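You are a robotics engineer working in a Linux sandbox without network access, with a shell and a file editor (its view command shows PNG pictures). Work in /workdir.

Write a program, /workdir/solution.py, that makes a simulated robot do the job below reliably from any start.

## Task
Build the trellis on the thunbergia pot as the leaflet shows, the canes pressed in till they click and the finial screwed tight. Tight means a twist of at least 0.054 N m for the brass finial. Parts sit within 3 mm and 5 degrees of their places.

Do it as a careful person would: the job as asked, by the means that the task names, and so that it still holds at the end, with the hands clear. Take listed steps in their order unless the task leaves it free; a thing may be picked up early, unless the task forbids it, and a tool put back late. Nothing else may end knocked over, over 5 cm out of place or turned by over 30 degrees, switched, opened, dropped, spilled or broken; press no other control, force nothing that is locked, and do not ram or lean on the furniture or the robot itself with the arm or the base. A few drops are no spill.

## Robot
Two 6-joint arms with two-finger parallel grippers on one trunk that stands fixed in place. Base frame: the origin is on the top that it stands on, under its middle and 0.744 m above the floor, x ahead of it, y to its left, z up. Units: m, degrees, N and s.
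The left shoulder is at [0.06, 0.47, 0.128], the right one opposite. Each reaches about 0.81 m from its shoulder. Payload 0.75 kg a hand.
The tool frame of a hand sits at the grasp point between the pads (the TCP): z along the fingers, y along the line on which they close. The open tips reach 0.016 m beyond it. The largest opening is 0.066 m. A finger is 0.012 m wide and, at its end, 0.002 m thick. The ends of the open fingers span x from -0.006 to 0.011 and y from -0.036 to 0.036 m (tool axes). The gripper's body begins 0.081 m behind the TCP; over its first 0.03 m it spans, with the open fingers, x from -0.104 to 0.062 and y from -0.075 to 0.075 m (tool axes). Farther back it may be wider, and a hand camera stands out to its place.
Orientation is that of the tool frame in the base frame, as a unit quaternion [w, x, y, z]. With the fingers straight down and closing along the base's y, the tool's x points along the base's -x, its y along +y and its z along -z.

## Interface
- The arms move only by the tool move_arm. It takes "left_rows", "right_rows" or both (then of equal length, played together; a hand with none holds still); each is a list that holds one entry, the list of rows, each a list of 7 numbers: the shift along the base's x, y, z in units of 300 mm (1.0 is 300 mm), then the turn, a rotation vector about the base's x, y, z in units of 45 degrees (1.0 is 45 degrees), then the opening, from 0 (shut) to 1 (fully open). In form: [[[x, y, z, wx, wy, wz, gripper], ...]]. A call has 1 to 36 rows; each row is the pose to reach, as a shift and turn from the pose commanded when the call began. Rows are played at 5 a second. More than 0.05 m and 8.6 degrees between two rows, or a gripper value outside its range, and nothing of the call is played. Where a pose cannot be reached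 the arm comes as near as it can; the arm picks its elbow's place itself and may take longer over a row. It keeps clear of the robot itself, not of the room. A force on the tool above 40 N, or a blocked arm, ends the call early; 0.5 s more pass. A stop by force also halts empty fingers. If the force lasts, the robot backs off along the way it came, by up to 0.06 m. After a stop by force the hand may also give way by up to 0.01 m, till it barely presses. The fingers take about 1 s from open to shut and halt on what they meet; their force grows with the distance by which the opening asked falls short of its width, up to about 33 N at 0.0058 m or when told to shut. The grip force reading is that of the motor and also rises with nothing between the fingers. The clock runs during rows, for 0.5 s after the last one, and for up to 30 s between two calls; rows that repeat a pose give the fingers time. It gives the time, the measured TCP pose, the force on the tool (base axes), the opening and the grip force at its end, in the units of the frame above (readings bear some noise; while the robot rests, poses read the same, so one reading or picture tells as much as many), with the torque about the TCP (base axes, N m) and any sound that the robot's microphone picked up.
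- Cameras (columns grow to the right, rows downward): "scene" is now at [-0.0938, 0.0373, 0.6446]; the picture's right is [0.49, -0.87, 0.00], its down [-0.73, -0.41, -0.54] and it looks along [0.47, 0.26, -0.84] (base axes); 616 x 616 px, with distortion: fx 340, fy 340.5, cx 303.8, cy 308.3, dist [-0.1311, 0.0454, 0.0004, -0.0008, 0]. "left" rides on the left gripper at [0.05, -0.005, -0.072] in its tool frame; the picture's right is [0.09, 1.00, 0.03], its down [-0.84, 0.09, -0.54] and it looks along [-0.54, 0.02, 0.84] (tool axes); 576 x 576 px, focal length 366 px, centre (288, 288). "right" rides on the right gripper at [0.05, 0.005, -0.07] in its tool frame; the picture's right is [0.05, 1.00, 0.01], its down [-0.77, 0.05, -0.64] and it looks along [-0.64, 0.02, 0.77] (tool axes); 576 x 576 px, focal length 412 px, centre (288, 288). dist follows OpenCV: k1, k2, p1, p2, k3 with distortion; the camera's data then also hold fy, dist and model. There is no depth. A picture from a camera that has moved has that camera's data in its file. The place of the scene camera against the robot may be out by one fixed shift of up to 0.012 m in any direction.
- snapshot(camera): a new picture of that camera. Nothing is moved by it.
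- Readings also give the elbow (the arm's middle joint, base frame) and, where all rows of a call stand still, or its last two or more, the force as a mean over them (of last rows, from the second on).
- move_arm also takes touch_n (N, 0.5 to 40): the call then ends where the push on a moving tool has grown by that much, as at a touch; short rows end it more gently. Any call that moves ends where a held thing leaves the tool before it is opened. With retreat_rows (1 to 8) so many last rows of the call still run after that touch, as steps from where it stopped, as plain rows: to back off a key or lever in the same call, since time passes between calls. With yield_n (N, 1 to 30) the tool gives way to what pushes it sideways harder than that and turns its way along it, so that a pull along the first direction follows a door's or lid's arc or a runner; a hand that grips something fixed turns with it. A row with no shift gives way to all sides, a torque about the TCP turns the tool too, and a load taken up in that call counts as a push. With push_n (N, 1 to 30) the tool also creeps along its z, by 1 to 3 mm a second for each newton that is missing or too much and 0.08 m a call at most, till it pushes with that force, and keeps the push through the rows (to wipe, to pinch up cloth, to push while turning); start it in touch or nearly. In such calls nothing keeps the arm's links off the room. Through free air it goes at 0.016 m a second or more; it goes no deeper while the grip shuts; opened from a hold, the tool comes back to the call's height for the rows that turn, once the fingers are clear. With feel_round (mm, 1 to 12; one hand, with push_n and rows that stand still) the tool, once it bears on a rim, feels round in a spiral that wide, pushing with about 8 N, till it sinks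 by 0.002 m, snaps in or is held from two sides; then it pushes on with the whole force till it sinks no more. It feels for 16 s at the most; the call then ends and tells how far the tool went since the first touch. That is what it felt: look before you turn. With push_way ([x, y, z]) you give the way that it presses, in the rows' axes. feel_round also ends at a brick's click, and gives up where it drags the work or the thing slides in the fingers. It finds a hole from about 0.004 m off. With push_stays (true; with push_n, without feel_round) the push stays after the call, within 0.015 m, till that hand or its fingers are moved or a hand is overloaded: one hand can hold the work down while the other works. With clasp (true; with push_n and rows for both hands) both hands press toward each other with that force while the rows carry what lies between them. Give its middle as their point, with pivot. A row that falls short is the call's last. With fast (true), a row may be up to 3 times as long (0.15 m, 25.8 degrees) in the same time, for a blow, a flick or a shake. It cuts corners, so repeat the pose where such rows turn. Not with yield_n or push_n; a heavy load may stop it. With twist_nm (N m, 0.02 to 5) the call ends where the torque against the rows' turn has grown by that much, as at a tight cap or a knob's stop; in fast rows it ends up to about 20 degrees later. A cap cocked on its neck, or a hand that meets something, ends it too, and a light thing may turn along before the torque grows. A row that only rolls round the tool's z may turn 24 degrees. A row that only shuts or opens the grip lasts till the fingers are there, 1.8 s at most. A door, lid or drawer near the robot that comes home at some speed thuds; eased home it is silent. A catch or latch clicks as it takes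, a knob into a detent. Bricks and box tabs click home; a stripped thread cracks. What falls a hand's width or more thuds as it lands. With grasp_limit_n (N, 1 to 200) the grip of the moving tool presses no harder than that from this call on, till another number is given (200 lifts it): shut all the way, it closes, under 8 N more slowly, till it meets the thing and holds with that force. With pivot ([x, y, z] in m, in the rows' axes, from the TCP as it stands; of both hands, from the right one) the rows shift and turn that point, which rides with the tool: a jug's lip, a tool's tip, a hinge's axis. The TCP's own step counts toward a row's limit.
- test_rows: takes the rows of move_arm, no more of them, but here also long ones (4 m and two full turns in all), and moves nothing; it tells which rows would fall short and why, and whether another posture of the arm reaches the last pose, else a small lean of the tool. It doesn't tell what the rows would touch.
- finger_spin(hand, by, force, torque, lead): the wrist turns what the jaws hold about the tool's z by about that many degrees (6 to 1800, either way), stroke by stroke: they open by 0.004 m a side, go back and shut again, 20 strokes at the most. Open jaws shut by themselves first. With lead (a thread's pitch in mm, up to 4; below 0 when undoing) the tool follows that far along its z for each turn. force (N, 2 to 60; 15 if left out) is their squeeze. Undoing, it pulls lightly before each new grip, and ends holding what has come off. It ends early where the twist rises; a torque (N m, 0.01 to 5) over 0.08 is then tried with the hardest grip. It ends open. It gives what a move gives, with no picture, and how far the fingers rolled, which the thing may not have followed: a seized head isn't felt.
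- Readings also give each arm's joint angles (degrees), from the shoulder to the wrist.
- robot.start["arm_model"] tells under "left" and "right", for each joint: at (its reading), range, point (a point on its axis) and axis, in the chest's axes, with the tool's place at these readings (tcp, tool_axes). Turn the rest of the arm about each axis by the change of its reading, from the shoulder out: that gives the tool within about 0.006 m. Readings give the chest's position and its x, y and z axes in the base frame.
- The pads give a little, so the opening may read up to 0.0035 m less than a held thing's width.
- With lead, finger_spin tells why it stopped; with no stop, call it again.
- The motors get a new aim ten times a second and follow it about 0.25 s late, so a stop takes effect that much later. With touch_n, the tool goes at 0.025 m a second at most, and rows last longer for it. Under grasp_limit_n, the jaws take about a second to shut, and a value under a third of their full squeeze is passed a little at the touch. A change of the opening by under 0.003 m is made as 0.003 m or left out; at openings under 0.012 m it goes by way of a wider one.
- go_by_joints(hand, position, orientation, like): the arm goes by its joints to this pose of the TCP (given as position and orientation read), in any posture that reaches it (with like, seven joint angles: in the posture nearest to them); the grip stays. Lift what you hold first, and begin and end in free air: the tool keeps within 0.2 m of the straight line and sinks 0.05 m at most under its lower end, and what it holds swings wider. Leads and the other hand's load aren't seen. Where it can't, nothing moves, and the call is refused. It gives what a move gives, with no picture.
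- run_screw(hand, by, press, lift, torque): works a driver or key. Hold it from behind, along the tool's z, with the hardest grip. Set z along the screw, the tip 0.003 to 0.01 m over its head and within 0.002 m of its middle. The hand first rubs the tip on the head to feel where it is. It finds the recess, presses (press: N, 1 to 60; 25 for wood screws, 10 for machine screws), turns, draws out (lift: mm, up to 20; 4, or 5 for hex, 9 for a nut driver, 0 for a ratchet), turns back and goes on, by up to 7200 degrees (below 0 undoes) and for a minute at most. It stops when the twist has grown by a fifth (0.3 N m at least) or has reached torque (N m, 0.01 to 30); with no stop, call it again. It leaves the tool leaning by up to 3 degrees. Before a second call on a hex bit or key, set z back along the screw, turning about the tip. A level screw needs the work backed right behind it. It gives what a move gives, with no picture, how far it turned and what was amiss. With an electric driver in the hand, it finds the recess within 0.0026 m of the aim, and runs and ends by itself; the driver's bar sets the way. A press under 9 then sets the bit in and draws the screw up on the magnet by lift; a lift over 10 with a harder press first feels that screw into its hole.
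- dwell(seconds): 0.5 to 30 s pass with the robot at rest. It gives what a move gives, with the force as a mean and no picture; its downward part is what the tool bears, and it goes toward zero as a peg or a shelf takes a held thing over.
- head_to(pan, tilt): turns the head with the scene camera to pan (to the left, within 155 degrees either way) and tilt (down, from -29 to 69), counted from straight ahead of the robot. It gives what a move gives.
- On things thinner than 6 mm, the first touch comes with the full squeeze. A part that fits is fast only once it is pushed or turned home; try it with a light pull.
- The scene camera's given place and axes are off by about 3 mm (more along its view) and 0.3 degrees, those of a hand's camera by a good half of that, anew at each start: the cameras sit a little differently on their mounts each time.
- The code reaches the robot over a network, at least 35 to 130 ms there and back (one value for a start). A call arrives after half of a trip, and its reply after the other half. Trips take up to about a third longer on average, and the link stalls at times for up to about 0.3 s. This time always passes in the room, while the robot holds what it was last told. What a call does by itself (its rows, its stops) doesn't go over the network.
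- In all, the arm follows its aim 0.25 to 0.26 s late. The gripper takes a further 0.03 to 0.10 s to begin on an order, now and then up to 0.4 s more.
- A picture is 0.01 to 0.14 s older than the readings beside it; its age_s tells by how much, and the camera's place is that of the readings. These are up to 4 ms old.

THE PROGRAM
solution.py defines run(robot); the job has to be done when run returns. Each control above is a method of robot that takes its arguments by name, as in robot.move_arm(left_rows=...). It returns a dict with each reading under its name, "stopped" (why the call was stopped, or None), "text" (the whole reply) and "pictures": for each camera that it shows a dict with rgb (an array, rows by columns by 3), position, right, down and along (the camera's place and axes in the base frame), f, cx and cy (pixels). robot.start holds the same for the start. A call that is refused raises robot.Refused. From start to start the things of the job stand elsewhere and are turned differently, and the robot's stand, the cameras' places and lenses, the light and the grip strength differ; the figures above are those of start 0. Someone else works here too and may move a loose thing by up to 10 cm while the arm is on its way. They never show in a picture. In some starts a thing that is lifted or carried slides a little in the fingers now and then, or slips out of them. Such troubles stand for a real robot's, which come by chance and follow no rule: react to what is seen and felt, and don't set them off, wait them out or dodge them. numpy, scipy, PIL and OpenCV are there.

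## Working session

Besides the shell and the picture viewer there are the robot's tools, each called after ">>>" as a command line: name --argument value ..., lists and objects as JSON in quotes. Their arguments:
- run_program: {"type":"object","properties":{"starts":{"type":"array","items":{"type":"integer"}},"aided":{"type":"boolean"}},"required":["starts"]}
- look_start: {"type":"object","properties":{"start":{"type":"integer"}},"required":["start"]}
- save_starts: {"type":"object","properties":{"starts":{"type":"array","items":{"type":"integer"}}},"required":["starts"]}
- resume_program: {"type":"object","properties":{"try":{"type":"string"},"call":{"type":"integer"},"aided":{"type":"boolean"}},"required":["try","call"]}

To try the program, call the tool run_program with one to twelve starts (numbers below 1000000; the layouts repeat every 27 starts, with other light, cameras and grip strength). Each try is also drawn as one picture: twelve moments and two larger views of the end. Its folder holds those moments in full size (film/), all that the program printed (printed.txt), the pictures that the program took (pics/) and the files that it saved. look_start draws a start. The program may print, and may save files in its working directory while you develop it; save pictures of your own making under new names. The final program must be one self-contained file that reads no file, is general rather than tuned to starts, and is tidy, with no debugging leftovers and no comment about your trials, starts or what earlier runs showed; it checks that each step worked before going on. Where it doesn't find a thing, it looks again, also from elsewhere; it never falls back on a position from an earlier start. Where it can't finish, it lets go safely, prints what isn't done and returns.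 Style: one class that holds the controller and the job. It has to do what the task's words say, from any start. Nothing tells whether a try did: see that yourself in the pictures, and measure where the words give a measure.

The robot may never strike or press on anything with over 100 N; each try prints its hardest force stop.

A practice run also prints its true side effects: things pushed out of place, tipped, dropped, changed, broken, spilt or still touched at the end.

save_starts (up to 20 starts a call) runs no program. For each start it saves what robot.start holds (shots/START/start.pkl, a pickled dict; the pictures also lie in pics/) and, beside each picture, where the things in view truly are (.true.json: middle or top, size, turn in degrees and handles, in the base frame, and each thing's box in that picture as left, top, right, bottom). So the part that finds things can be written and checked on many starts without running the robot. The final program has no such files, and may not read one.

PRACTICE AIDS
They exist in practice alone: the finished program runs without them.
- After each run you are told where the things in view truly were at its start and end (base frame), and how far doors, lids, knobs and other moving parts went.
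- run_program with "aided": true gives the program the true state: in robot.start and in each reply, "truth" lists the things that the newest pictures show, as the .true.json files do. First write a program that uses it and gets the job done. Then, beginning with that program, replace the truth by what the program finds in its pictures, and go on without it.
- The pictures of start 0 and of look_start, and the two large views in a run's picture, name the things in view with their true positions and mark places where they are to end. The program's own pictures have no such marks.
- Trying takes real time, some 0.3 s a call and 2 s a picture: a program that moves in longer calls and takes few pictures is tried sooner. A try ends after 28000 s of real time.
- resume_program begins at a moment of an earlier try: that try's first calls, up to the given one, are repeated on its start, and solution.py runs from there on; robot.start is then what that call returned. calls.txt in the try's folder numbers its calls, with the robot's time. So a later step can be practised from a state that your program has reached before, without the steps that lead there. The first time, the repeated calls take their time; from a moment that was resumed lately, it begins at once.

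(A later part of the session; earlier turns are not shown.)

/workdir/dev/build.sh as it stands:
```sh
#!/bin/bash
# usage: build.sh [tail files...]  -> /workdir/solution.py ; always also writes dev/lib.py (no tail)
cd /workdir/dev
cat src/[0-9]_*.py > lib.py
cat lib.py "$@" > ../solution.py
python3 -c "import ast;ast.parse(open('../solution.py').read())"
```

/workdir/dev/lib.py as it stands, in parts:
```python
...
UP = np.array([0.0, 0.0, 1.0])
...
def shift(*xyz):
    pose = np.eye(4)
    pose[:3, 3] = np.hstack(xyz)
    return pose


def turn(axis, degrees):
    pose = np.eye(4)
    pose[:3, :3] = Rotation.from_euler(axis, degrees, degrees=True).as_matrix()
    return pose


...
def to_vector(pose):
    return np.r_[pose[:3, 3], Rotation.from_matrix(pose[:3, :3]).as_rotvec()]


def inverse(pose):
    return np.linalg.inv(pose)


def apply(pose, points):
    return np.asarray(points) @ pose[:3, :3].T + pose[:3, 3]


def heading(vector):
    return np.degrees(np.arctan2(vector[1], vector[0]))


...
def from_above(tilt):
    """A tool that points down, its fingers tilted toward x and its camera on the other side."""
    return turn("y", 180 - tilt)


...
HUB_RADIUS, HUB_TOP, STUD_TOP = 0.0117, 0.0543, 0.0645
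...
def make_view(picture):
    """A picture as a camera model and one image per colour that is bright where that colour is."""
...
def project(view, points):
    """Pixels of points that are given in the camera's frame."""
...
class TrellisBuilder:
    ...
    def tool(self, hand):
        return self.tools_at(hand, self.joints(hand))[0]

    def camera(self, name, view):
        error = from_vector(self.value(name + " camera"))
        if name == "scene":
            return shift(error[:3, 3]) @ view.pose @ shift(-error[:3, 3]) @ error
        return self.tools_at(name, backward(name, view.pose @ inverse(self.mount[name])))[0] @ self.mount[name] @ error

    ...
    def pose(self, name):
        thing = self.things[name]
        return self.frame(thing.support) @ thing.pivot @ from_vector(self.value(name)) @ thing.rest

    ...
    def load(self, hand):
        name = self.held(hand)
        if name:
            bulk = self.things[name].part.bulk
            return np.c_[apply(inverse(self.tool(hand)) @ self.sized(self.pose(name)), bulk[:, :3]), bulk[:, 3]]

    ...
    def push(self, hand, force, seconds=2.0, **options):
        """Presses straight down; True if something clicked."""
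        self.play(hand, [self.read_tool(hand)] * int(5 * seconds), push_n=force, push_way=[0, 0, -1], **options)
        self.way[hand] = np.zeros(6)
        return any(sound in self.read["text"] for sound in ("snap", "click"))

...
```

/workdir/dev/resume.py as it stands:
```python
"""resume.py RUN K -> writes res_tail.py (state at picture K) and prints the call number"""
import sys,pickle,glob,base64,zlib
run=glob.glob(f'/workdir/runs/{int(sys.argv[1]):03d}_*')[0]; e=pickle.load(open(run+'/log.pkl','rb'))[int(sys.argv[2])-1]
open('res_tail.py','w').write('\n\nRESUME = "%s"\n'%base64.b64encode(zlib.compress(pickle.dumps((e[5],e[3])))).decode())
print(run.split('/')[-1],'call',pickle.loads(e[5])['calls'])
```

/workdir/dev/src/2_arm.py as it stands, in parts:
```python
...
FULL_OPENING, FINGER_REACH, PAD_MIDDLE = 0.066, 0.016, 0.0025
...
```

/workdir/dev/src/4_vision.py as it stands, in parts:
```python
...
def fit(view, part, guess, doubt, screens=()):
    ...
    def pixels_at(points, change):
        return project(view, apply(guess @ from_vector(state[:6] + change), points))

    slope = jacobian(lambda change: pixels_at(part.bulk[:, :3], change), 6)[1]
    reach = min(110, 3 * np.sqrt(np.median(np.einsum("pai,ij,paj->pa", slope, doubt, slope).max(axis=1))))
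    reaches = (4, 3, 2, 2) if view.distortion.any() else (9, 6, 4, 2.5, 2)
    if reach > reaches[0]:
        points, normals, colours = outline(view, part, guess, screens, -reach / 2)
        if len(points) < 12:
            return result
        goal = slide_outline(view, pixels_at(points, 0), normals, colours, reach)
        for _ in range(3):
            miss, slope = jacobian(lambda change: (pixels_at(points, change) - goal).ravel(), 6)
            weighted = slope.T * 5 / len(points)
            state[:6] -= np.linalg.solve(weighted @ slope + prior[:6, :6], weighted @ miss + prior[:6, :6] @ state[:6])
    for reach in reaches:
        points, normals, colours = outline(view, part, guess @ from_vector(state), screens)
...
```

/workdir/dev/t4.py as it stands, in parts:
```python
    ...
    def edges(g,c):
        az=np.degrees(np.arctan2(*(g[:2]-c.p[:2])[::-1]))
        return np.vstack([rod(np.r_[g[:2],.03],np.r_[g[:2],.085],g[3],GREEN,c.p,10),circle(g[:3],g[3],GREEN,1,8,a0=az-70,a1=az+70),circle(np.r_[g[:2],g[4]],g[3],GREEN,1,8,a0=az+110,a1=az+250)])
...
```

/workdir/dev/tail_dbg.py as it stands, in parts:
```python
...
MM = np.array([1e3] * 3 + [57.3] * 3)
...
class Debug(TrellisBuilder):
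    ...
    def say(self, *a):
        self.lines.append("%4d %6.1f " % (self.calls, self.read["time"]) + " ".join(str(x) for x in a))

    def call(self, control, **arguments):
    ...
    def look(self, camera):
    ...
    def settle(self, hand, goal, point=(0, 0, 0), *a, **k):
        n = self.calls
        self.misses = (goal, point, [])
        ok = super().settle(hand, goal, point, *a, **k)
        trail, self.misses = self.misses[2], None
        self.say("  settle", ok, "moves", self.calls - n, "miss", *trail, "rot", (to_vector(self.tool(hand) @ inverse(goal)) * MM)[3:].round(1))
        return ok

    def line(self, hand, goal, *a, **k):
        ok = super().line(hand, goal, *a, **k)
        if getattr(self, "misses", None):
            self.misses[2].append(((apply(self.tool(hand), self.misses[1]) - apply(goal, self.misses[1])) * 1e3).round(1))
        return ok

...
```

View /workdir/dev/m0.png

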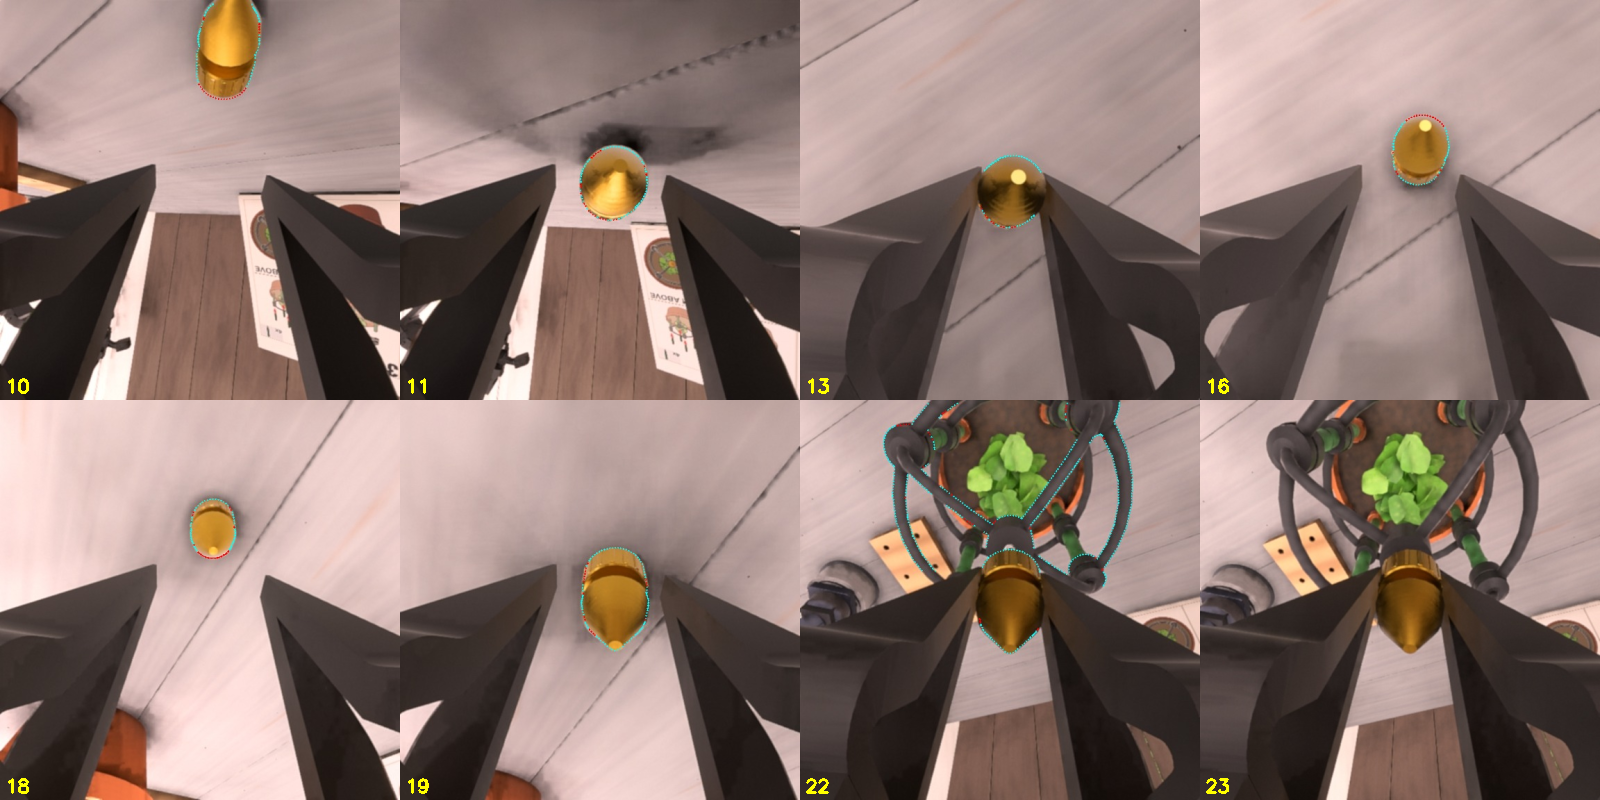

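```bash
cd /workdir/dev && cat > exp11.py <<'E'


def experiment(s):
    hand = "left"
    def tr():
        s.look("scene")
        return [(t["name"][-5:], t["centre"], t["yaw"], t["tilt"], t["foot_top_z"]) for t in s.truth if t["name"][-4:] in ("nial", "rown", " pot")]
    seat = lambda: s.pose("crown") @ shift(s.scale * HUB_TOP * UP)
    rel = lambda: (to_vector(inverse(seat()) @ s.pose("finial")) * MM).round(1)
    spin = heading((inverse(seat()) @ s.pose("finial"))[:3, 0])
    goal = lambda h: shift(h * UP) @ seat() @ turn("z", spin) @ inverse(s.pose("finial")) @ s.tool(hand)
    foot = (inverse(s.tool(hand)) @ s.pose("finial"))[:3, 3]
    s.settle(hand, goal(0.013), foot)
    s.line(hand, goal(0.008), step=0.004); s.say(rel(), tr())
    s.push(hand, 4); s.say(rel(), tr())
    s.look(hand)
    for k in range(8):
        s.call("finger_spin", hand=hand, by=180, force=15, lead=1.5, torque=0.07)
        s.say("tool", s.read["left_position"], s.read["left_joint angles"][-1], s.read["left_torque"], tr())
        s.look(hand)
E
./build.sh tail_dbg.py res_tail.py exp11.py
```

```text
(no output)
```

>>> resume_program --try "019_start0" --call 379 --aided true

```text
start 0: the program ran to its end; ended at 790 s after 31 calls; force stops 0; side effects: none; picture: runs/020_start0/film.png
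truly, at the start (base frame, m): thunbergia pot middle [0.242, 0.285, 0.088], turned -156.0 degrees; trellis hoop middle [0.448, 0.457, 0.012], turned -132.0 degrees; trellis crown middle [0.608, 0.329, 0.028], turned 143.0 degrees; trellis cane middle [0.125, 0.148, 0.045], turned 84.0 degrees; trellis cane middle [0.16, 0.1, 0.045], turned -147.0 degrees; trellis cane middle [0.194, 0.052, 0.045], turned 93.0 degrees; trellis cane middle [0.229, 0.005, 0.045], turned 106.0 degrees; trellis cane middle [0.078, 0.113, 0.045], turned -50.0 degrees; trellis cane middle [0.112, 0.065, 0.045], turned -164.0 degrees; trellis cane middle [0.147, 0.018, 0.045], turned 132.0 degrees; trellis cane middle [0.181, -0.03, 0.045], turned 164.0 degrees; brass finial middle [0.075, 0.318, 0.008], turned 59.0 degrees; cane block middle [0.153, 0.059, 0.007], turned -144.0 degrees
truly, at the end (base frame, m): thunbergia pot middle [0.242, 0.285, 0.088], turned -156.0 degrees; trellis hoop middle [0.242, 0.284, 0.157], turned -156.0 degrees; trellis crown middle [0.243, 0.283, 0.263], turned 114.0 degrees; trellis cane middle [0.18, 0.307, 0.2], turned 93.0 degrees; trellis cane middle [0.305, 0.261, 0.2], turned -149.0 degrees; trellis cane middle [0.266, 0.347, 0.11], turned 163.0 degrees; trellis cane middle [0.219, 0.222, 0.11], turned -7.0 degrees; trellis cane middle [0.266, 0.346, 0.2], turned -9.0 degrees; trellis cane middle [0.219, 0.222, 0.2], turned -126.0 degrees; trellis cane middle [0.18, 0.308, 0.11], turned -70.0 degrees; trellis cane middle [0.305, 0.261, 0.11], turned -169.0 degrees; brass finial middle [0.243, 0.283, 0.306], turned -76.0 degrees; cane block middle [0.153, 0.058, 0.007], turned -144.0 degrees
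```

```bash
cd /workdir/dev && cut -c1-420 ../runs/020*/trace.txt | head -22
```

```text
 381  638.0   settle True moves 2 miss [-0.2 -0.6  1.2] [-0.2 -0.1 -0.4] rot [-0.   0.1 -0.1]
 383  639.7 [  1.3  -0.6   7.8  -0.    0.1 -30.2] [('a pot', [0.242, 0.285, 0.088], -156.0, 0, [-0.004, 0.18]), ('crown', [0.241, 0.286, 0.263], 114.0, 0, [0.231, 0.295]), ('inial', [0.241, 0.286, 0.311], -70.0, 0, [0.291, 0.331])]
 384  642.5   call move_arm {'push_n': 4, 'push_way': [0, 0, -1]} stopped: None |  F [2.7, -3.2, 7.3] op 0.022
 385  642.5 [  1.3  -0.8   6.1   0.    0.9 -30.2] [('a pot', [0.242, 0.285, 0.088], -156.0, 0, [-0.004, 0.18]), ('crown', [0.241, 0.286, 0.263], 114.0, 0, [0.231, 0.295]), ('inial', [0.241, 0.286, 0.31], -70.0, 0, [0.29, 0.329])]
 387  660.4   call finger_spin {'hand': 'left', 'by': 180, 'force': 15, 'lead': 1.5, 'torque': 0.07} stopped: None | fingers rolled: 180.0 / strokes: 3 F [-0.6, 0.6, -1.1] op 0.0353
 388  660.4 tool [0.2452, 0.2878, 0.3095] -36.8 [0.07, 0.1, 0.01] [('a pot', [0.242, 0.285, 0.088], -156.0, 0, [-0.004, 0.18]), ('crown', [0.242, 0.284, 0.263], 114.0, 0, [0.231, 0.295]), ('inial', [0.242, 0.284, 0.309], 109.0, 0, [0.29, 0.329])]
 390  679.4   call finger_spin {'hand': 'left', 'by': 180, 'force': 15, 'lead': 1.5, 'torque': 0.07} stopped: None | fingers rolled: 180.0 / strokes: 3 F [0.9, -1.9, 1.7] op 0.0353
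 391  679.4 tool [0.2445, 0.2863, 0.3087] -35.8 [0.08, 0.02, 0.01] [('a pot', [0.242, 0.285, 0.088], -156.0, 0, [-0.004, 0.18]), ('crown', [0.242, 0.285, 0.263], 114.0, 0, [0.231, 0.295]), ('inial', [0.242, 0.285, 0.309], -72.0, 0, [0.289, 0.328])]
 393  698.4   call finger_spin {'hand': 'left', 'by': 180, 'force': 15, 'lead': 1.5, 'torque': 0.07} stopped: None | fingers rolled: 180.0 / strokes: 3 F [-0.1, 0.5, 0.1] op 0.0353
 394  698.4 tool [0.2443, 0.2856, 0.3085] -35.0 [-0.03, -0.09, 0.02] [('a pot', [0.242, 0.285, 0.088], -156.0, 0, [-0.004, 0.18]), ('crown', [0.242, 0.286, 0.263], 114.0, 0, [0.231, 0.295]), ('inial', [0.242, 0.286, 0.308], 109.0, 0, [0.289, 0.328])]
 396  718.4   call finger_spin {'hand': 'left', 'by': 180, 'force': 15, 'lead': 1.5, 'torque': 0.07} stopped: None | fingers rolled: 180.0 / strokes: 3 F [-2.0, 1.8, -3.8] op 0.0353
 397  718.4 tool [0.2449, 0.2833, 0.3081] -34.3 [-0.07, -0.12, 0.02] [('a pot', [0.242, 0.285, 0.088], -156.0, 0, [-0.004, 0.18]), ('crown', [0.242, 0.286, 0.263], 114.0, 0, [0.231, 0.295]), ('inial', [0.242, 0.286, 0.308], -73.0, 0, [0.288, 0.327])]
 399  736.4   call finger_spin {'hand': 'left', 'by': 180, 'force': 15, 'lead': 1.5, 'torque': 0.07} stopped: None | fingers rolled: 180.0 / strokes: 3 F [0.9, -0.1, 1.1] op 0.0353
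 400  736.4 tool [0.2445, 0.2837, 0.3082] -154.9 [0.06, 0.15, 0.0] [('a pot', [0.242, 0.285, 0.088], -156.0, 0, [-0.004, 0.18]), ('crown', [0.243, 0.284, 0.263], 114.0, 0, [0.231, 0.295]), ('inial', [0.243, 0.284, 0.307], 105.0, 0, [0.288, 0.327])]
 402  753.7   call finger_spin {'hand': 'left', 'by': 180, 'force': 15, 'lead': 1.5, 'torque': 0.07} stopped: None | fingers rolled: 180.0 / strokes: 2 F [0.0, -0.4, 0.1] op 0.0361
 403  753.7 tool [0.2456, 0.2844, 0.3082] -155.0 [0.11, 0.05, 0.01] [('a pot', [0.242, 0.285, 0.088], -156.0, 0, [-0.004, 0.18]), ('crown', [0.242, 0.283, 0.263], 114.0, 0, [0.231, 0.295]), ('inial', [0.242, 0.283, 0.307], -76.0, 0, [0.287, 0.326])]
 405  771.6   call finger_spin {'hand': 'left', 'by': 180, 'force': 15, 'lead': 1.5, 'torque': 0.07} stopped: None | fingers rolled: 180.0 / strokes: 2 F [1.0, -0.4, 1.8] op 0.0369
 406  771.6 tool [0.2458, 0.2842, 0.3082] -155.1 [0.06, 0.06, -0.01] [('a pot', [0.242, 0.285, 0.088], -156.0, 0, [-0.004, 0.18]), ('crown', [0.242, 0.283, 0.263], 114.0, 0, [0.231, 0.295]), ('inial', [0.242, 0.284, 0.306], 104.0, 0, [0.287, 0.326])]
 408  789.9   call finger_spin {'hand': 'left', 'by': 180, 'force': 15, 'lead': 1.5, 'torque': 0.07} stopped: None | fingers rolled: 180.0 / strokes: 2 F [1.6, -0.8, 0.7] op 0.0369
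 409  789.9 tool [0.2459, 0.2842, 0.3082] -155.0 [0.08, 0.05, 0.04] [('a pot', [0.242, 0.285, 0.088], -156.0, 0, [-0.004, 0.18]), ('crown', [0.243, 0.283, 0.263], 114.0, 0, [0.231, 0.295]), ('inial', [0.243, 0.283, 0.306], -76.0, 0, [0.286, 0.325])]
 410  789.9 scale 0.9841 table -2.8
 410  789.9 left joints [-0.33  0.12  0.33  1.59 -1.08  0.55 -0.22 -0.98 -0.12] camera [-0.5   0.69 -0.03 -0.12  0.02  0.1 ] slack [0.11 0.63 0.36 0.07 0.09 0.08]
```

```bash
cd /workdir/dev
python3 resume.py 20 19; cat > exp12.py <<'E'


def experiment(s):
    hand = "left"
    def tr():
        s.look("scene")
        return [(t["name"][-5:], t["centre"], t["yaw"], t["tilt"]) for t in s.truth if t["name"][-4:] in ("nial", "rown", " pot")]
    for by, force, torque in ((360, 15, 0.07), (360, 15, 0.07), (180, 15, 0.07), (90, 15, 0.08), (90, 15, 0.1), (90, 15, 0.15), (90, 15, 0.2), (90, 15, 0.3), (90, 15, 0.5)):
        s.call("finger_spin", hand=hand, by=by, force=force, lead=1.0, torque=torque)
        s.say("tool", s.read["left_position"], s.read["left_joint angles"][-1], s.read["left_torque"], tr())
    s.look(hand)
E
./build.sh tail_dbg.py res_tail.py exp12.py; tail -3 ../runs/020*/calls.txt
```

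```text
020_start0 call 410
408 789.9 s finger_spin
409 790.0 s snapshot
410 790.2 s snapshot
```

>>> resume_program --try "020_start0" --call 410 --aided true

```text
start 0: the program ran to its end; ended at 987 s after 19 calls; force stops 0; side effects: none; picture: runs/021_start0/film.png
truly, at the start (base frame, m): thunbergia pot middle [0.242, 0.285, 0.088], turned -156.0 degrees; trellis hoop middle [0.448, 0.457, 0.012], turned -132.0 degrees; trellis crown middle [0.608, 0.329, 0.028], turned 143.0 degrees; trellis cane middle [0.125, 0.148, 0.045], turned 84.0 degrees; trellis cane middle [0.16, 0.1, 0.045], turned -147.0 degrees; trellis cane middle [0.194, 0.052, 0.045], turned 93.0 degrees; trellis cane middle [0.229, 0.005, 0.045], turned 106.0 degrees; trellis cane middle [0.078, 0.113, 0.045], turned -50.0 degrees; trellis cane middle [0.112, 0.065, 0.045], turned -164.0 degrees; trellis cane middle [0.147, 0.018, 0.045], turned 132.0 degrees; trellis cane middle [0.181, -0.03, 0.045], turned 164.0 degrees; brass finial middle [0.075, 0.318, 0.008], turned 59.0 degrees; cane block middle [0.153, 0.059, 0.007], turned -144.0 degrees
truly, at the end (base frame, m): thunbergia pot middle [0.241, 0.283, 0.088], turned -157.0 degrees; trellis hoop middle [0.241, 0.283, 0.157], turned -157.0 degrees; trellis crown middle [0.241, 0.283, 0.263], turned 113.0 degrees; trellis cane middle [0.179, 0.308, 0.2], turned 91.0 degrees; trellis cane middle [0.302, 0.257, 0.2], turned -150.0 degrees; trellis cane middle [0.266, 0.345, 0.11], turned 161.0 degrees; trellis cane middle [0.216, 0.221, 0.11], turned -9.0 degrees; trellis cane middle [0.266, 0.344, 0.2], turned -11.0 degrees; trellis cane middle [0.215, 0.221, 0.2], turned -128.0 degrees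; trellis cane middle [0.179, 0.308, 0.11], turned -71.0 degrees; trellis cane middle [0.303, 0.258, 0.11], turned -171.0 degrees; brass finial middle [0.241, 0.283, 0.304], turned -10.0 degrees; cane block middle [0.153, 0.058, 0.007], turned -144.0 degrees
```

```bash
cd /workdir/dev && cut -c1-330 ../runs/021*/trace.txt | head -18 | sed "s/'hand': 'left', //"
```

```text
 411  819.5   call finger_spin {'by': 360, 'force': 15, 'lead': 1.0, 'torque': 0.07} stopped: None | fingers rolled: 360.0 / strokes: 3 F [0.1, -1.4, 0.9] op 0.0369
 412  819.5 tool [0.2454, 0.2841, 0.3082] -154.2 [0.1, 0.06, 0.03] [('a pot', [0.242, 0.285, 0.088], -156.0, 0), ('crown', [0.242, 0.283, 0.263], 114.0, 0), ('inial', [0.242, 0.283, 0.305], -74.0, 0)]
 413  854.6   call finger_spin {'by': 360, 'force': 15, 'lead': 1.0, 'torque': 0.07} stopped: the twist at the wrist rose to the torque asked for | fingers rolled: 278.0 / strokes: 4 / stopped: the twist at the wrist rose to the torque asked for F [-1.0, -0.4, -0.5] op 0.0357
 414  854.6 tool [0.2471, 0.2863, 0.3062] -32.9 [-0.02, -0.04, -0.02] [('a pot', [0.242, 0.284, 0.088], -156.0, 0), ('crown', [0.243, 0.284, 0.263], 115.0, 0), ('inial', [0.243, 0.284, 0.304], -4.0, 0)]
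 415  867.5   call finger_spin {'by': 180, 'force': 15, 'lead': 1.0, 'torque': 0.07} stopped: the twist at the wrist rose to the torque asked for | fingers rolled: 8.0 / strokes: 2 / stopped: the twist at the wrist rose to the torque asked for F [-0.3, 0.8, 0.3] op 0.0365
 416  867.5 tool [0.2469, 0.2868, 0.3062] -46.1 [0.03, 0.03, 0.02] [('a pot', [0.242, 0.284, 0.088], -156.0, 0), ('crown', [0.243, 0.285, 0.263], 115.0, 0), ('inial', [0.243, 0.285, 0.304], -8.0, 0)]
 417  880.4   call finger_spin {'by': 90, 'force': 15, 'lead': 1.0, 'torque': 0.08} stopped: the twist at the wrist rose to the torque asked for | fingers rolled: 0.0 / strokes: 2 / stopped: the twist at the wrist rose to the torque asked for F [-1.4, 2.1, -2.5] op 0.0353
 418  880.4 tool [0.2458, 0.2871, 0.3063] -51.2 [-0.07, -0.11, 0.03] [('a pot', [0.242, 0.284, 0.088], -156.0, 0), ('crown', [0.243, 0.285, 0.263], 115.0, 0), ('inial', [0.243, 0.285, 0.304], -8.0, 0)]
 419  892.7   call finger_spin {'by': 90, 'force': 15, 'lead': 1.0, 'torque': 0.1} stopped: the twist at the wrist rose to the torque asked for | fingers rolled: 13.0 / strokes: 2 / stopped: the twist at the wrist rose to the torque asked for F [-0.8, -0.1, -0.6] op 0.0353
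 420  892.7 tool [0.2455, 0.287, 0.3064] -64.1 [-0.02, -0.05, 0.01] [('a pot', [0.242, 0.284, 0.088], -156.0, 0), ('crown', [0.243, 0.285, 0.263], 115.0, 0), ('inial', [0.243, 0.285, 0.304], -8.0, 0)]
 421  909.7   call finger_spin {'by': 90, 'force': 15, 'lead': 1.0, 'torque': 0.15} stopped: None | fingers rolled: 90.0 / strokes: 3 F [-0.2, -0.5, -1.3] op 0.0357
 422  909.7 tool [0.2465, 0.2886, 0.3063] -153.5 [-0.08, -0.06, 0.01] [('a pot', [0.242, 0.285, 0.088], -156.0, 0), ('crown', [0.242, 0.284, 0.263], 114.0, 0), ('inial', [0.242, 0.284, 0.304], -9.0, 0)]
 423  932.8   call finger_spin {'by': 90, 'force': 15, 'lead': 1.0, 'torque': 0.2} stopped: None | fingers rolled: 90.0 / strokes: 2 F [-0.6, 1.1, -1.2] op 0.0353
 424  932.8 tool [0.2499, 0.2869, 0.3063] -122.6 [0.06, 0.02, 0.01] [('a pot', [0.242, 0.283, 0.088], -157.0, 0), ('crown', [0.242, 0.283, 0.263], 113.0, 0), ('inial', [0.242, 0.283, 0.304], -10.0, 0)]
 425  960.0   call finger_spin {'by': 90, 'force': 15, 'lead': 1.0, 'torque': 0.3} stopped: it turns too hard, or the strokes slip, at about 0.14 N m | fingers rolled: 46.0 / strokes: 3 / stopped: it turns too hard, or the strokes slip, at about 0.14 N m F [-1.2, 0.1, -1.1] op 0.0361
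 426  960.0 tool [0.2533, 0.2866, 0.305] -153.2 [-0.04, -0.11, -0.01] [('a pot', [0.241, 0.283, 0.088], -157.0, 0), ('crown', [0.24, 0.284, 0.263], 113.0, 0), ('inial', [0.24, 0.284, 0.304], -9.0, 0)]
 427  986.3   call finger_spin {'by': 90, 'force': 15, 'lead': 1.0, 'torque': 0.5} stopped: it turns too hard, or the strokes slip, at about 0.11 N m | fingers rolled: 8.0 / strokes: 2 / stopped: it turns too hard, or the strokes slip, at about 0.11 N m F [-0.6, 0.1, -2.2] op 0.0498
 428  986.3 tool [0.2541, 0.2896, 0.3049] -110.7 [-0.14, -0.09, -0.02] [('a pot', [0.241, 0.283, 0.088], -157.0, 0), ('crown', [0.241, 0.283, 0.263], 113.0, 0), ('inial', [0.241, 0.283, 0.304], -10.0, 0)]
```

```bash
cd /workdir/dev
cat > t22.py <<'E'
from replay import *
import json
# leaflet corners picked from the montage (x/540*600+16, y/360*400)
C={15:[(1192-1080,70),(1355-1080,88),(1339-1080,216),(1197-1080,187)],12:[(204,418-360),(342,439-360),(318,544-360),(201,518-360)]}
for s,c in C.items():
    d=pickle.load(open(f'/workdir/shots/{s}/start.pkl','rb')); v=make_view(d['pictures']['scene'])
    t=[t for t in json.load(open(f'/workdir/shots/{s}/pics/000_scene.true.json'))['things'] if t['name']=='leaflet'][0]
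    px=np.array(c)*600/540+[16,0]
    from scipy.optimize import least_squares
    P=[]
    for p,z in zip(px,[t['foot_top_z'][1]]*2+[t['foot_top_z'][0]+.004]*2):
        r=least_squares(lambda xy:project(v,apply(inverse(v.pose),[*xy,z]))-p,[.5,.2]); P.append([*r.x,z])
    P=np.array(P); print(t, (apply(inverse(shift(t['centre'][:2],0)@turn('z',t['yaw'])),P)*1e3).round())
for s in (0,12,23,5):
    T=json.load(open(f'/workdir/shots/{s}/pics/000_scene.true.json'))['things']; print([(t['name'],t['size']) for t in T if t['name'] in('cane block','thunbergia pot')])
E
python3 t22.py
```

```text
{'name': 'leaflet', 'centre': [0.544, 0.412, 0.128], 'size': [0.413, 0.19, 0.261], 'yaw': -90.0, 'tilt': 0, 'foot_top_z': [-0.003, 0.258], 'box': [132, 71, 327, 243]} [[-226.   64.  258.]
 [ 193.   65.  258.]
 [ 194.  -88.    1.]
 [-227.  -87.    1.]]
{'name': 'leaflet', 'centre': [0.7, 0.22, 0.13], 'size': [0.441, 0.202, 0.278], 'yaw': -96.0, 'tilt': 0, 'foot_top_z': [-0.01, 0.269], 'box': [238, 65, 400, 207]} [[-223.   59.  269.]
 [ 222.   57.  269.]
 [ 224. -101.   -6.]
 [-226. -102.   -6.]]
[('thunbergia pot', [0.175, 0.175, 0.183]), ('cane block', [0.098, 0.216, 0.021])]
[('thunbergia pot', [0.173, 0.173, 0.182]), ('cane block', [0.097, 0.214, 0.021])]
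[('thunbergia pot', [0.177, 0.177, 0.186]), ('cane block', [0.1, 0.219, 0.021])]
[('thunbergia pot', [0.176, 0.176, 0.184]), ('cane block', [0.099, 0.217, 0.021])]
```

```bash
cd /workdir/dev && cp -r src src_ctx2 && cat > src/3_parts.py <<'E'
# ---------------------------------------------------------------- the parts
# Each part's frame lies in the middle of its foot, z up, with sockets on its x and y axes.
# The whole kit comes a few percent larger or smaller; that scale is measured at run time.

CLAY, GREEN, IRON, BRASS, PALE, BRIGHT, ROBOT = range(7)
SOCKET_CIRCLE, SOCKET_TOP, RIM_RADIUS, RIM_TOP, SOIL_TOP = 0.0676, 0.087, 0.0882, 0.0855, 0.075
PLANT_RADIUS, PLANT_TOP = 0.047, 0.186
CANE_LENGTH, CANE_RADIUS, SPIGOT = 0.087, 0.0059, 0.0145
BLOCK_SIZE = np.array([0.1, 0.22, 0.021])
HOOP_HEIGHT, BOSS_RADIUS, CUP_DEPTH = 0.0313, 0.0106, 0.0125
HUB_RADIUS, HUB_TOP, STUD_TOP = 0.0117, 0.0543, 0.0645
FINIAL_RADIUS, FINIAL_LENGTH, THREAD, PITCH, TIGHT = 0.012, 0.0395, 0.0058, 0.001, 0.054
HOOP_SEAT = SOCKET_TOP - SPIGOT + CANE_LENGTH - CUP_DEPTH
CROWN_SEAT = HOOP_SEAT + HOOP_HEIGHT - SPIGOT + CANE_LENGTH - CUP_DEPTH
QUARTERS = np.array([[1.0, 0.0], [0.0, 1.0], [-1.0, 0.0], [0.0, -1.0]])
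SOCKETS = SOCKET_CIRCLE * QUARTERS
BLOCK_HOLES = np.array([[x, y, 0.006] for x in (-0.03, 0.03) for y in (-0.09, -0.03, 0.03, 0.09)])


def around(count):
    angles = 2 * np.pi * np.arange(count) / count
    return np.stack([np.cos(angles), np.sin(angles), np.zeros(count)], axis=1)


def cone(a, b, radius_a, radius_b, colour):
    """A convex solid between two circles, as (corners, colour)."""
    a, b = np.array(a, float), np.array(b, float)
    across = np.linalg.svd([b - a])[2][1:]
    spokes = 1.005 * around(24)[:, :2] @ across
    return np.vstack([a + radius_a * spokes, b + radius_b * spokes]), colour


def lathe(profile, colour, at=(0, 0)):
    return [cone((*at, z0), (*at, z1), r0, r1, colour) for (z0, r0), (z1, r1) in zip(profile, profile[1:])]


def wire(points, radius):
    return [cone(a, b, radius, radius, IRON) for a, b in zip(points, points[1:])]


def ring(height):
    points = SOCKET_CIRCLE * 1.002 * around(32) + height * UP
    return wire(np.vstack([points, points[:1]]), 0.0035)


def placed(solids, pose):
    return [(apply(pose, corners), colour) for corners, colour in solids]


def rim(at, height, radius, colour, count):
    """Rows (point, tangent, outward, colour) along a level edge; below 0 the radius is a hole's."""
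    spokes = around(count)
    return np.c_[np.r_[at, height] + abs(radius) * spokes, np.cross(UP, spokes), np.sign(radius) * spokes,
                 np.full(count, colour)]


def balls(points, radius):
    return [(*point, radius) for point in points]


def marks_around(bulk, rest):
    """Pairs of points, one in a part that rests so and one in the air level beside it."""
    centres, radii = apply(rest, bulk[:, :3]), bulk[:, 3]
    inside = np.repeat(centres, 8, axis=0)
    outside = inside + ((radii + 0.007)[:, None, None] * around(8)).reshape(-1, 3)
    free = (np.linalg.norm(outside[:, None, :2] - centres[:, :2], axis=2) > radii + 0.005).all(axis=1)
    return np.stack([inside, outside], axis=1)[free]


def marks_along(corners, gap):
    """Pairs of points, just inside and just outside a rectangle's edges."""
    marks = []
    for a, b, c in zip(corners, np.roll(corners, -1, axis=0), np.roll(corners, -2, axis=0)):
        inward = gap * (c - b) / np.linalg.norm(c - b)
        marks += [(point + inward, point - inward) for point in np.linspace(a, b, 10)[1:-1]]
    return np.array(marks)


def grip(hold, tilt, facing=0, depth=0.0, cost=0.0):
    """A way to hold a part: the point between the pads, and the tool's pose from there."""
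    return SimpleNamespace(hold=np.array(hold), tilt=tilt, cost=cost + abs(tilt) / 20,
                           tool=turn("z", facing) @ from_above(tilt) @ shift(-PAD_MIDDLE, 0, -depth))


def lying(radius, length):
    """The pose of a round part that lies along x, its middle over the origin."""
    return shift(-length / 2, 0, radius) @ turn("y", 90)


def model(colour, solids, bulk, rims=(), rest=np.eye(4), marks=None, sizes=(1,), **more):
    """A part: its looks (solids, rims), balls that fill its bulk, how it rests and the marks it is found by."""
    bulk = np.array(bulk)
    return SimpleNamespace(colour=colour, solids=solids, bulk=bulk, rims=np.vstack([np.zeros((0, 10)), *rims]),
                           rest=rest, marks=marks_around(bulk, rest) if marks is None else marks, sizes=sizes, **more)


POT = model(
    CLAY, [], [(0, 0, SOCKET_TOP - RIM_RADIUS, RIM_RADIUS), (0, 0, PLANT_TOP - PLANT_RADIUS, PLANT_RADIUS)],
    [rim((0, 0), RIM_TOP, RIM_RADIUS, CLAY, 100), rim((0, 0), RIM_TOP, -0.0822, BRIGHT, 100)]
    + [rim(at, SOCKET_TOP, radius, BRIGHT, count) for at in SOCKETS for radius, count in ((0.0105, 24), (-0.00415, 14))],
    marks=np.array([(0.0855 * way, 0.074 * way) for way in around(32) if abs(way).max() < 0.95]
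                   + [(at + 0.0075 * way, at + 0.02 * way) for at in SOCKET_CIRCLE * around(4) for way in around(8)
                      if way @ at < 0.01]) + RIM_TOP * UP,
    sizes=(0.96, 1, 1.04), headings=range(0, 90, 6))
POT_BODY = lathe([(0, 0.066), (RIM_TOP, RIM_RADIUS)], CLAY)
PLANT = lathe([(0.09, 0.03), (0.125, PLANT_RADIUS), (PLANT_TOP - 0.008, 0.036)], GREEN)
CANE = model(
    GREEN, lathe([(0.0151, CANE_RADIUS), (CANE_LENGTH - 0.0038, CANE_RADIUS), (CANE_LENGTH, 0.003)], GREEN)
    + [solid for z in (0.033, 0.058) for solid in lathe([(z - 0.0012, 0.0065), (z + 0.0012, 0.0065)], GREEN)],
    balls(np.outer(np.linspace(CANE_RADIUS, CANE_LENGTH - CANE_RADIUS, 6), UP), CANE_RADIUS),
    rest=lying(0.0065, CANE_LENGTH), headings=range(0, 360, 10), width=0.011, spins=range(0, 360, 15),
    grips=[grip(0.07 * UP, tilt, depth=0.002) for tilt in (0, 10, 20, 30, 40)]
    + [grip(0.066 * UP, side * tilt, depth=0.0125, cost=2) for side in (1, -1) for tilt in (45, 60, 75, 90)])
BARE_CANE = model(GREEN, CANE.solids + lathe([(0, 0.0025), (0.0008, 0.0041), (0.0151, 0.0041)], PALE), CANE.bulk)
HOOP = model(
    IRON, ring(0.0197) + [solid for at in SOCKETS for solid in
                          lathe([(0, BOSS_RADIUS), (HOOP_HEIGHT, BOSS_RADIUS)], IRON, at)
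                          + lathe([(0.0116, 0.0113), (0.0136, 0.0113)], IRON, at)],
    balls([(*at, z) for at in SOCKETS for z in (BOSS_RADIUS, HOOP_HEIGHT - BOSS_RADIUS)], BOSS_RADIUS)
    + balls(SOCKET_CIRCLE * around(24) + 0.0197 * UP, 0.0045),
    [rim(at, HOOP_HEIGHT - 0.0012, -0.0038, BRIGHT, 14) for at in SOCKETS],
    headings=range(0, 90, 9), width=2 * BOSS_RADIUS, spins=range(0, 360, 90),
    grips=[grip((SOCKET_CIRCLE, 0, 0.024), tilt, facing) for tilt in (0, 15, 30) for facing in (90, -90)])
CROWN_ARM = ((SOCKET_CIRCLE, 0.022), (0.0611, 0.0355), (0.045, 0.043), (0.025, 0.0461), (0.008, 0.046))
CROWN = model(
    IRON, ring(0.0143) + lathe([(0.0381, HUB_RADIUS), (HUB_TOP, HUB_RADIUS)], IRON)
    + [solid for way in QUARTERS for solid in wire([(*(radius * way), z) for radius, z in CROWN_ARM], 0.0027)
       + lathe([(0, BOSS_RADIUS), (0.0198, BOSS_RADIUS), (0.0243, 0.0059)], IRON, SOCKET_CIRCLE * way)],
    balls([(*at, BOSS_RADIUS) for at in SOCKETS], BOSS_RADIUS) + balls(SOCKET_CIRCLE * around(24) + 0.0143 * UP, 0.0045)
    + balls([(*(radius * way), z) for way in QUARTERS for radius, z in CROWN_ARM[1:4]], 0.004)
    + [(0, 0, HUB_TOP - HUB_RADIUS, HUB_RADIUS), (0, 0, STUD_TOP - 0.003, 0.003)],
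    headings=range(0, 90, 9), width=2 * HUB_RADIUS, spins=range(0, 360, 90),
    grips=[grip(0.047 * UP, tilt, 45, 0.007) for tilt in (0, 10, 20, 30)])
FINIAL = model(
    BRASS, lathe([(0, FINIAL_RADIUS), (0.0112, FINIAL_RADIUS)], BRASS)
    + lathe([(0.0112, 0.006), (0.0145, 0.0079), (0.0204, 0.0115), (0.0278, 0.0097), (FINIAL_LENGTH, 0.0018)], BRASS),
    balls(np.outer([0.011, 0.024], UP), 0.011) + [(0, 0, FINIAL_LENGTH - 0.005, 0.005)],
    rest=lying(FINIAL_RADIUS, FINIAL_LENGTH), headings=range(0, 360, 15), width=2 * FINIAL_RADIUS,
    spins=range(0, 360, 15),
    grips=[grip(0.013 * UP, tilt, depth=0.009) for tilt in (0, 48, -42, 60, -60, 75, -75, 90, -90, 105, -105)])
SCREWING_GRIPS = [grip(0.012 * UP, tilt, depth=0.008, cost=tilt / 4) for tilt in range(0, 26, 2)]
BLOCK_FACE = np.array([[-0.5, -0.5, 1], [0.5, -0.5, 1], [0.5, 0.5, 1], [-0.5, 0.5, 1]]) * BLOCK_SIZE
BLOCK = model(
    BRASS, [(np.vstack([BLOCK_FACE, BLOCK_FACE * [1, 1, 0]]), BRASS)],
    balls([(x, y, BLOCK_SIZE[2] - 0.029) for x in (-0.025, 0.025) for y in np.linspace(-0.086, 0.086, 6)], 0.029),
    marks=marks_along(BLOCK_FACE, 0.008), headings=range(0, 180, 4))
CARD = np.array([[0, -0.215, 0], [0, 0.215, 0], [0.155, 0.215, 0.27], [0.155, -0.215, 0.27]])
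LEAFLET = model(
    BRIGHT, [(CARD, BRIGHT)],
    balls([(0.03 + 0.57 * z, y, z) for z in (0, 0.06, 0.13, 0.2, 0.26) for y in np.linspace(-0.2, 0.2, 9)], 0.035),
    marks=marks_along(CARD, 0.011), sizes=(0.92, 0.97, 1.02, 1.07), headings=range(-70, 70, 4))
KIT = {"pot": POT, "block": BLOCK, "leaflet": LEAFLET, "crown": CROWN, "hoop": HOOP, "finial": FINIAL}
CANES = [f"cane {number}" for number in range(8)]


E
python3 - <<'E'
p='/workdir/dev/src/4_vision.py'; s=open(p).read()
s=s.replace("len(points) < 12","len(points) < 10")
s=s.rstrip("\n")+'''


def scan(view, camera, part, floor, screens):
    """The likeliest poses of a part on a floor (a pose that also scales it), as (merit, pose).

    The picture, less the screens, is laid on level planes, where the part's marks are tried at each place.
    """
    cell, image = 0.003, view.colours[part.colour].copy()
    for corners, _ in screens:
        if corners[:, 2].min() > 0.02:
            cv2.fillConvexPoly(image, cv2.convexHull(np.int32(project(view, corners))), np.nan)
    grid = np.moveaxis(np.mgrid[-0.3:1.05:cell, -0.6:0.75:cell, :1], 0, -1)[:, :, 0]
    ground, planes = apply(inverse(camera), grid), {}

    def sample(point):
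        height = round(point[2] / cell)
        if height not in planes:
            points = ground + height * cell * camera[2, :3]
            pixels = np.where(points[..., 2:] > 0.02, project(view, points), -9).astype(np.float32)
            planes[height] = cv2.remap(image, pixels, None, cv2.INTER_LINEAR, borderValue=np.nan)
        return np.roll(planes[height], -np.rint(point[:2] / cell).astype(int), axis=(0, 1))

    tries = [(angle, size) for angle in part.headings for size in part.sizes]
    best, which = np.zeros(grid.shape[:2], np.float32), np.zeros(grid.shape[:2], int)
    for index, (angle, size) in enumerate(tries):
        merit = sum(cv2.patchNaNs((sample(inside) - sample(outside)).clip(-25, 25), 0)
                    for inside, outside in apply(floor @ turn("z", angle), size * part.marks)) / (25 * len(part.marks))
        best, which = np.maximum(best, merit), np.where(merit > best, index, which)
    peaks = np.argwhere((best == cv2.dilate(best, np.ones((15, 15)))) & (best > 0.25))
    return [(best[x, y], shift(grid[x, y] + floor[:3, 3]) @ turn("z", tries[which[x, y]][0]))
            for x, y in sorted(peaks, key=lambda peak: -best[tuple(peak)])[:6]]


'''
open(p,'w').write(s)
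E
cat src/[1-4]_*.py > lib4.py; cat > t23.py <<'E'
exec(open('lib4.py').read())
import pickle,json,time,sys
N={"pot":"thunbergia pot","hoop":"trellis hoop","crown":"trellis crown","finial":"brass finial","block":"cane block","leaflet":"leaflet"}
for s in range(int(sys.argv[1]),27,2):
    v=make_view(pickle.load(open(f'/workdir/shots/{s}/start.pkl','rb'))['pictures']['scene'])
    T=json.load(open(f'/workdir/shots/{s}/pics/000_scene.true.json'))['things']
    out=f'{s:2d}'; t0=time.process_time()
    for n,part in KIT.items():
        c=scan(v,v.pose,part,shift(0,0,-0.005)@np.diag([.97]*3+[1]),[])
        t=[t for t in T if t['name']==N[n]]
        if t and n!='leaflet':
            d=[np.linalg.norm(p[:2,3]-t[0]['centre'][:2]) for m,p in c]; k=int(np.argmin(d)) if d else -1
            out+=f" | {n[:3]} "+(f"#{k} {c[k][0]:.2f} d{d[k]*1e3:.0f} o{max([m for i,(m,p) in enumerate(c) if i!=k]+[0]):.2f}" if d and d[k]<.03 else "MISS")
        else: out+=f" | {n[:3]} "+(f"{c[0][0]:.2f} ({c[0][1][0,3]:.2f},{c[0][1][1,3]:.2f}) {heading(c[0][1][:3,0]):.0f}" if c else "none")
    print(out,'%.1fs'%(time.process_time()-t0),flush=True)
E
(python3 t23.py 0 > o0.txt & python3 t23.py 1 > o1.txt; wait); cat o0.txt o1.txt | sort -n
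```

```text
 0 | pot #0 0.92 d7 o0.42 | blo #0 0.97 d8 o0.67 | lea 1.00 (0.70,0.19) -54 | cro #0 0.65 d10 o0.48 | hoo #1 0.79 d8 o0.80 | fin #5 1.00 d7 o1.00 2.7s
 1 | pot #0 0.85 d6 o0.43 | blo 0.99 (0.08,0.12) 40 | lea 1.00 (0.59,0.22) -42 | cro #0 0.70 d8 o0.55 | hoo #0 0.86 d9 o0.83 | fin #5 1.00 d1 o1.00 2.8s
 2 | pot #0 0.88 d10 o0.42 | blo #0 0.95 d8 o0.66 | lea 1.00 (0.72,0.29) -50 | cro #0 0.69 d10 o0.56 | hoo #0 0.90 d6 o0.82 | fin #4 1.00 d6 o1.00 2.6s
 3 | pot #0 0.91 d4 o0.34 | blo #0 0.97 d9 o0.56 | lea 1.00 (0.65,0.23) -34 | cro #0 0.68 d5 o0.55 | hoo #0 0.88 d9 o0.78 | fin #5 1.00 d22 o1.00 2.6s
 4 | pot #0 0.86 d11 o0.42 | blo #0 0.98 d10 o0.71 | lea 0.98 (0.62,0.16) -38 | cro #0 0.68 d6 o0.61 | hoo #0 0.89 d8 o0.82 | fin #5 1.00 d23 o1.00 2.4s
 5 | pot #0 0.92 d9 o0.42 | blo #0 0.94 d7 o0.67 | lea 0.69 (-0.07,0.05) 34 | cro #0 0.64 d8 o0.57 | hoo #0 0.83 d7 o0.82 | fin #4 1.00 d4 o1.00 2.5s
 6 | pot #0 0.80 d13 o0.36 | blo #0 0.95 d12 o0.55 | lea 1.00 (0.67,0.23) -54 | cro #0 0.60 d9 o0.50 | hoo #0 0.68 d11 o0.66 | fin #4 1.00 d17 o1.00 2.5s
 7 | pot #0 0.95 d7 o0.47 | blo #0 0.99 d12 o0.63 | lea 0.72 (-0.08,0.10) 66 | cro #0 0.63 d10 o0.54 | hoo #0 0.80 d9 o0.75 | fin #5 1.00 d13 o1.00 2.5s
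 8 | pot #0 0.94 d8 o0.40 | blo #0 0.99 d10 o0.63 | lea 1.00 (0.58,0.18) -50 | cro #0 0.60 d11 o0.55 | hoo #0 0.76 d10 o0.68 | fin #2 1.00 d16 o1.00 2.5s
 9 | pot #0 0.94 d6 o0.45 | blo #0 0.96 d6 o0.65 | lea 0.87 (0.54,0.39) 2 | cro #0 0.70 d8 o0.60 | hoo #0 0.92 d8 o0.85 | fin #3 1.00 d7 o1.00 2.6s
10 | pot #0 0.92 d7 o0.36 | blo 0.95 (0.21,0.01) 64 | lea 1.00 (0.67,0.20) -46 | cro #0 0.67 d11 o0.48 | hoo #1 0.79 d9 o0.86 | fin #1 1.00 d7 o1.00 2.5s
11 | pot #0 0.92 d8 o0.34 | blo 0.98 (0.18,0.02) 40 | lea 1.00 (0.63,0.21) -38 | cro #0 0.68 d11 o0.55 | hoo #0 0.86 d9 o0.76 | fin #2 1.00 d4 o1.00 2.6s
12 | pot #0 0.96 d13 o0.48 | blo #0 0.97 d8 o0.63 | lea 1.00 (0.58,0.23) -6 | cro #0 0.69 d11 o0.61 | hoo #0 0.89 d10 o0.82 | fin #5 1.00 d19 o1.00 2.5s
13 | pot #0 0.90 d14 o0.34 | blo #0 0.93 d13 o0.53 | lea 0.96 (0.64,0.18) -50 | cro #0 0.67 d14 o0.59 | hoo #0 0.85 d13 o0.80 | fin #0 1.00 d8 o1.00 2.5s
14 | pot #0 0.89 d4 o0.40 | blo #0 1.00 d10 o0.65 | lea 0.80 (0.59,0.32) 14 | cro #0 0.72 d3 o0.51 | hoo #1 0.84 d6 o0.89 | fin #1 1.00 d3 o1.00 2.5s
15 | pot #0 0.89 d11 o0.40 | blo #0 0.99 d9 o0.51 | lea 1.00 (0.45,0.42) -2 | cro #0 0.66 d11 o0.55 | hoo #0 0.80 d8 o0.80 | fin MISS 2.6s
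16 | pot #0 0.83 d13 o0.38 | blo #0 0.98 d13 o0.58 | lea 0.73 (0.17,0.43) 6 | cro #1 0.58 d16 o0.63 | hoo #0 0.85 d11 o0.63 | fin #3 1.00 d20 o1.00 2.5s
17 | pot #0 0.92 d2 o0.46 | blo 0.96 (0.15,0.06) 52 | lea 1.00 (0.60,0.21) -38 | cro #0 0.64 d2 o0.53 | hoo #0 0.85 d3 o0.81 | fin #3 1.00 d3 o1.00 2.5s
18 | pot #0 0.85 d8 o0.45 | blo 0.94 (0.19,0.05) 48 | lea 1.00 (0.67,0.21) -38 | cro #0 0.68 d7 o0.53 | hoo #1 0.85 d3 o0.89 | fin #5 1.00 d3 o1.00 2.5s
19 | pot #0 0.87 d8 o0.41 | blo #0 1.00 d4 o0.54 | lea 0.70 (0.68,0.33) 2 | cro #0 0.67 d5 o0.64 | hoo #0 0.87 d8 o0.81 | fin #5 1.00 d3 o1.00 2.5s
20 | pot #0 0.85 d7 o0.39 | blo #0 0.96 d11 o0.57 | lea 1.00 (0.64,0.18) -46 | cro #0 0.69 d8 o0.48 | hoo #1 0.80 d10 o0.83 | fin #3 1.00 d13 o1.00 2.6s
21 | pot #0 0.84 d9 o0.40 | blo #0 0.93 d6 o0.60 | lea 0.86 (0.70,0.19) -50 | cro #1 0.59 d9 o0.62 | hoo #0 0.89 d4 o0.70 | fin #5 1.00 d6 o1.00 2.6s
22 | pot #0 0.84 d12 o0.42 | blo #0 0.97 d13 o0.62 | lea 1.00 (0.73,0.16) -50 | cro #1 0.53 d16 o0.59 | hoo #0 0.84 d13 o0.70 | fin #4 1.00 d9 o1.00 2.6s
23 | pot #0 0.86 d17 o0.40 | blo #0 0.93 d16 o0.71 | lea 0.74 (0.61,0.41) 6 | cro #0 0.67 d23 o0.58 | hoo #0 0.89 d17 o0.83 | fin #1 1.00 d14 o1.00 2.6s
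24 | pot #0 0.86 d4 o0.34 | blo #0 0.98 d5 o0.62 | lea 1.00 (0.71,0.23) -42 | cro #0 0.66 d10 o0.57 | hoo #0 0.83 d7 o0.76 | fin #3 1.00 d2 o1.00 2.6s
25 | pot #0 0.86 d11 o0.37 | blo 0.99 (0.09,0.13) 48 | lea 1.00 (0.62,0.26) -42 | cro #0 0.68 d9 o0.52 | hoo #0 0.84 d6 o0.78 | fin #5 1.00 d11 o1.00 2.6s
26 | pot #0 0.78 d4 o0.34 | blo 0.90 (0.16,0.02) 36 | lea 1.00 (0.66,0.27) -54 | cro #0 0.67 d6 o0.43 | hoo #1 0.77 d3 o0.82 | fin #4 1.00 d2 o1.00 2.7s
```

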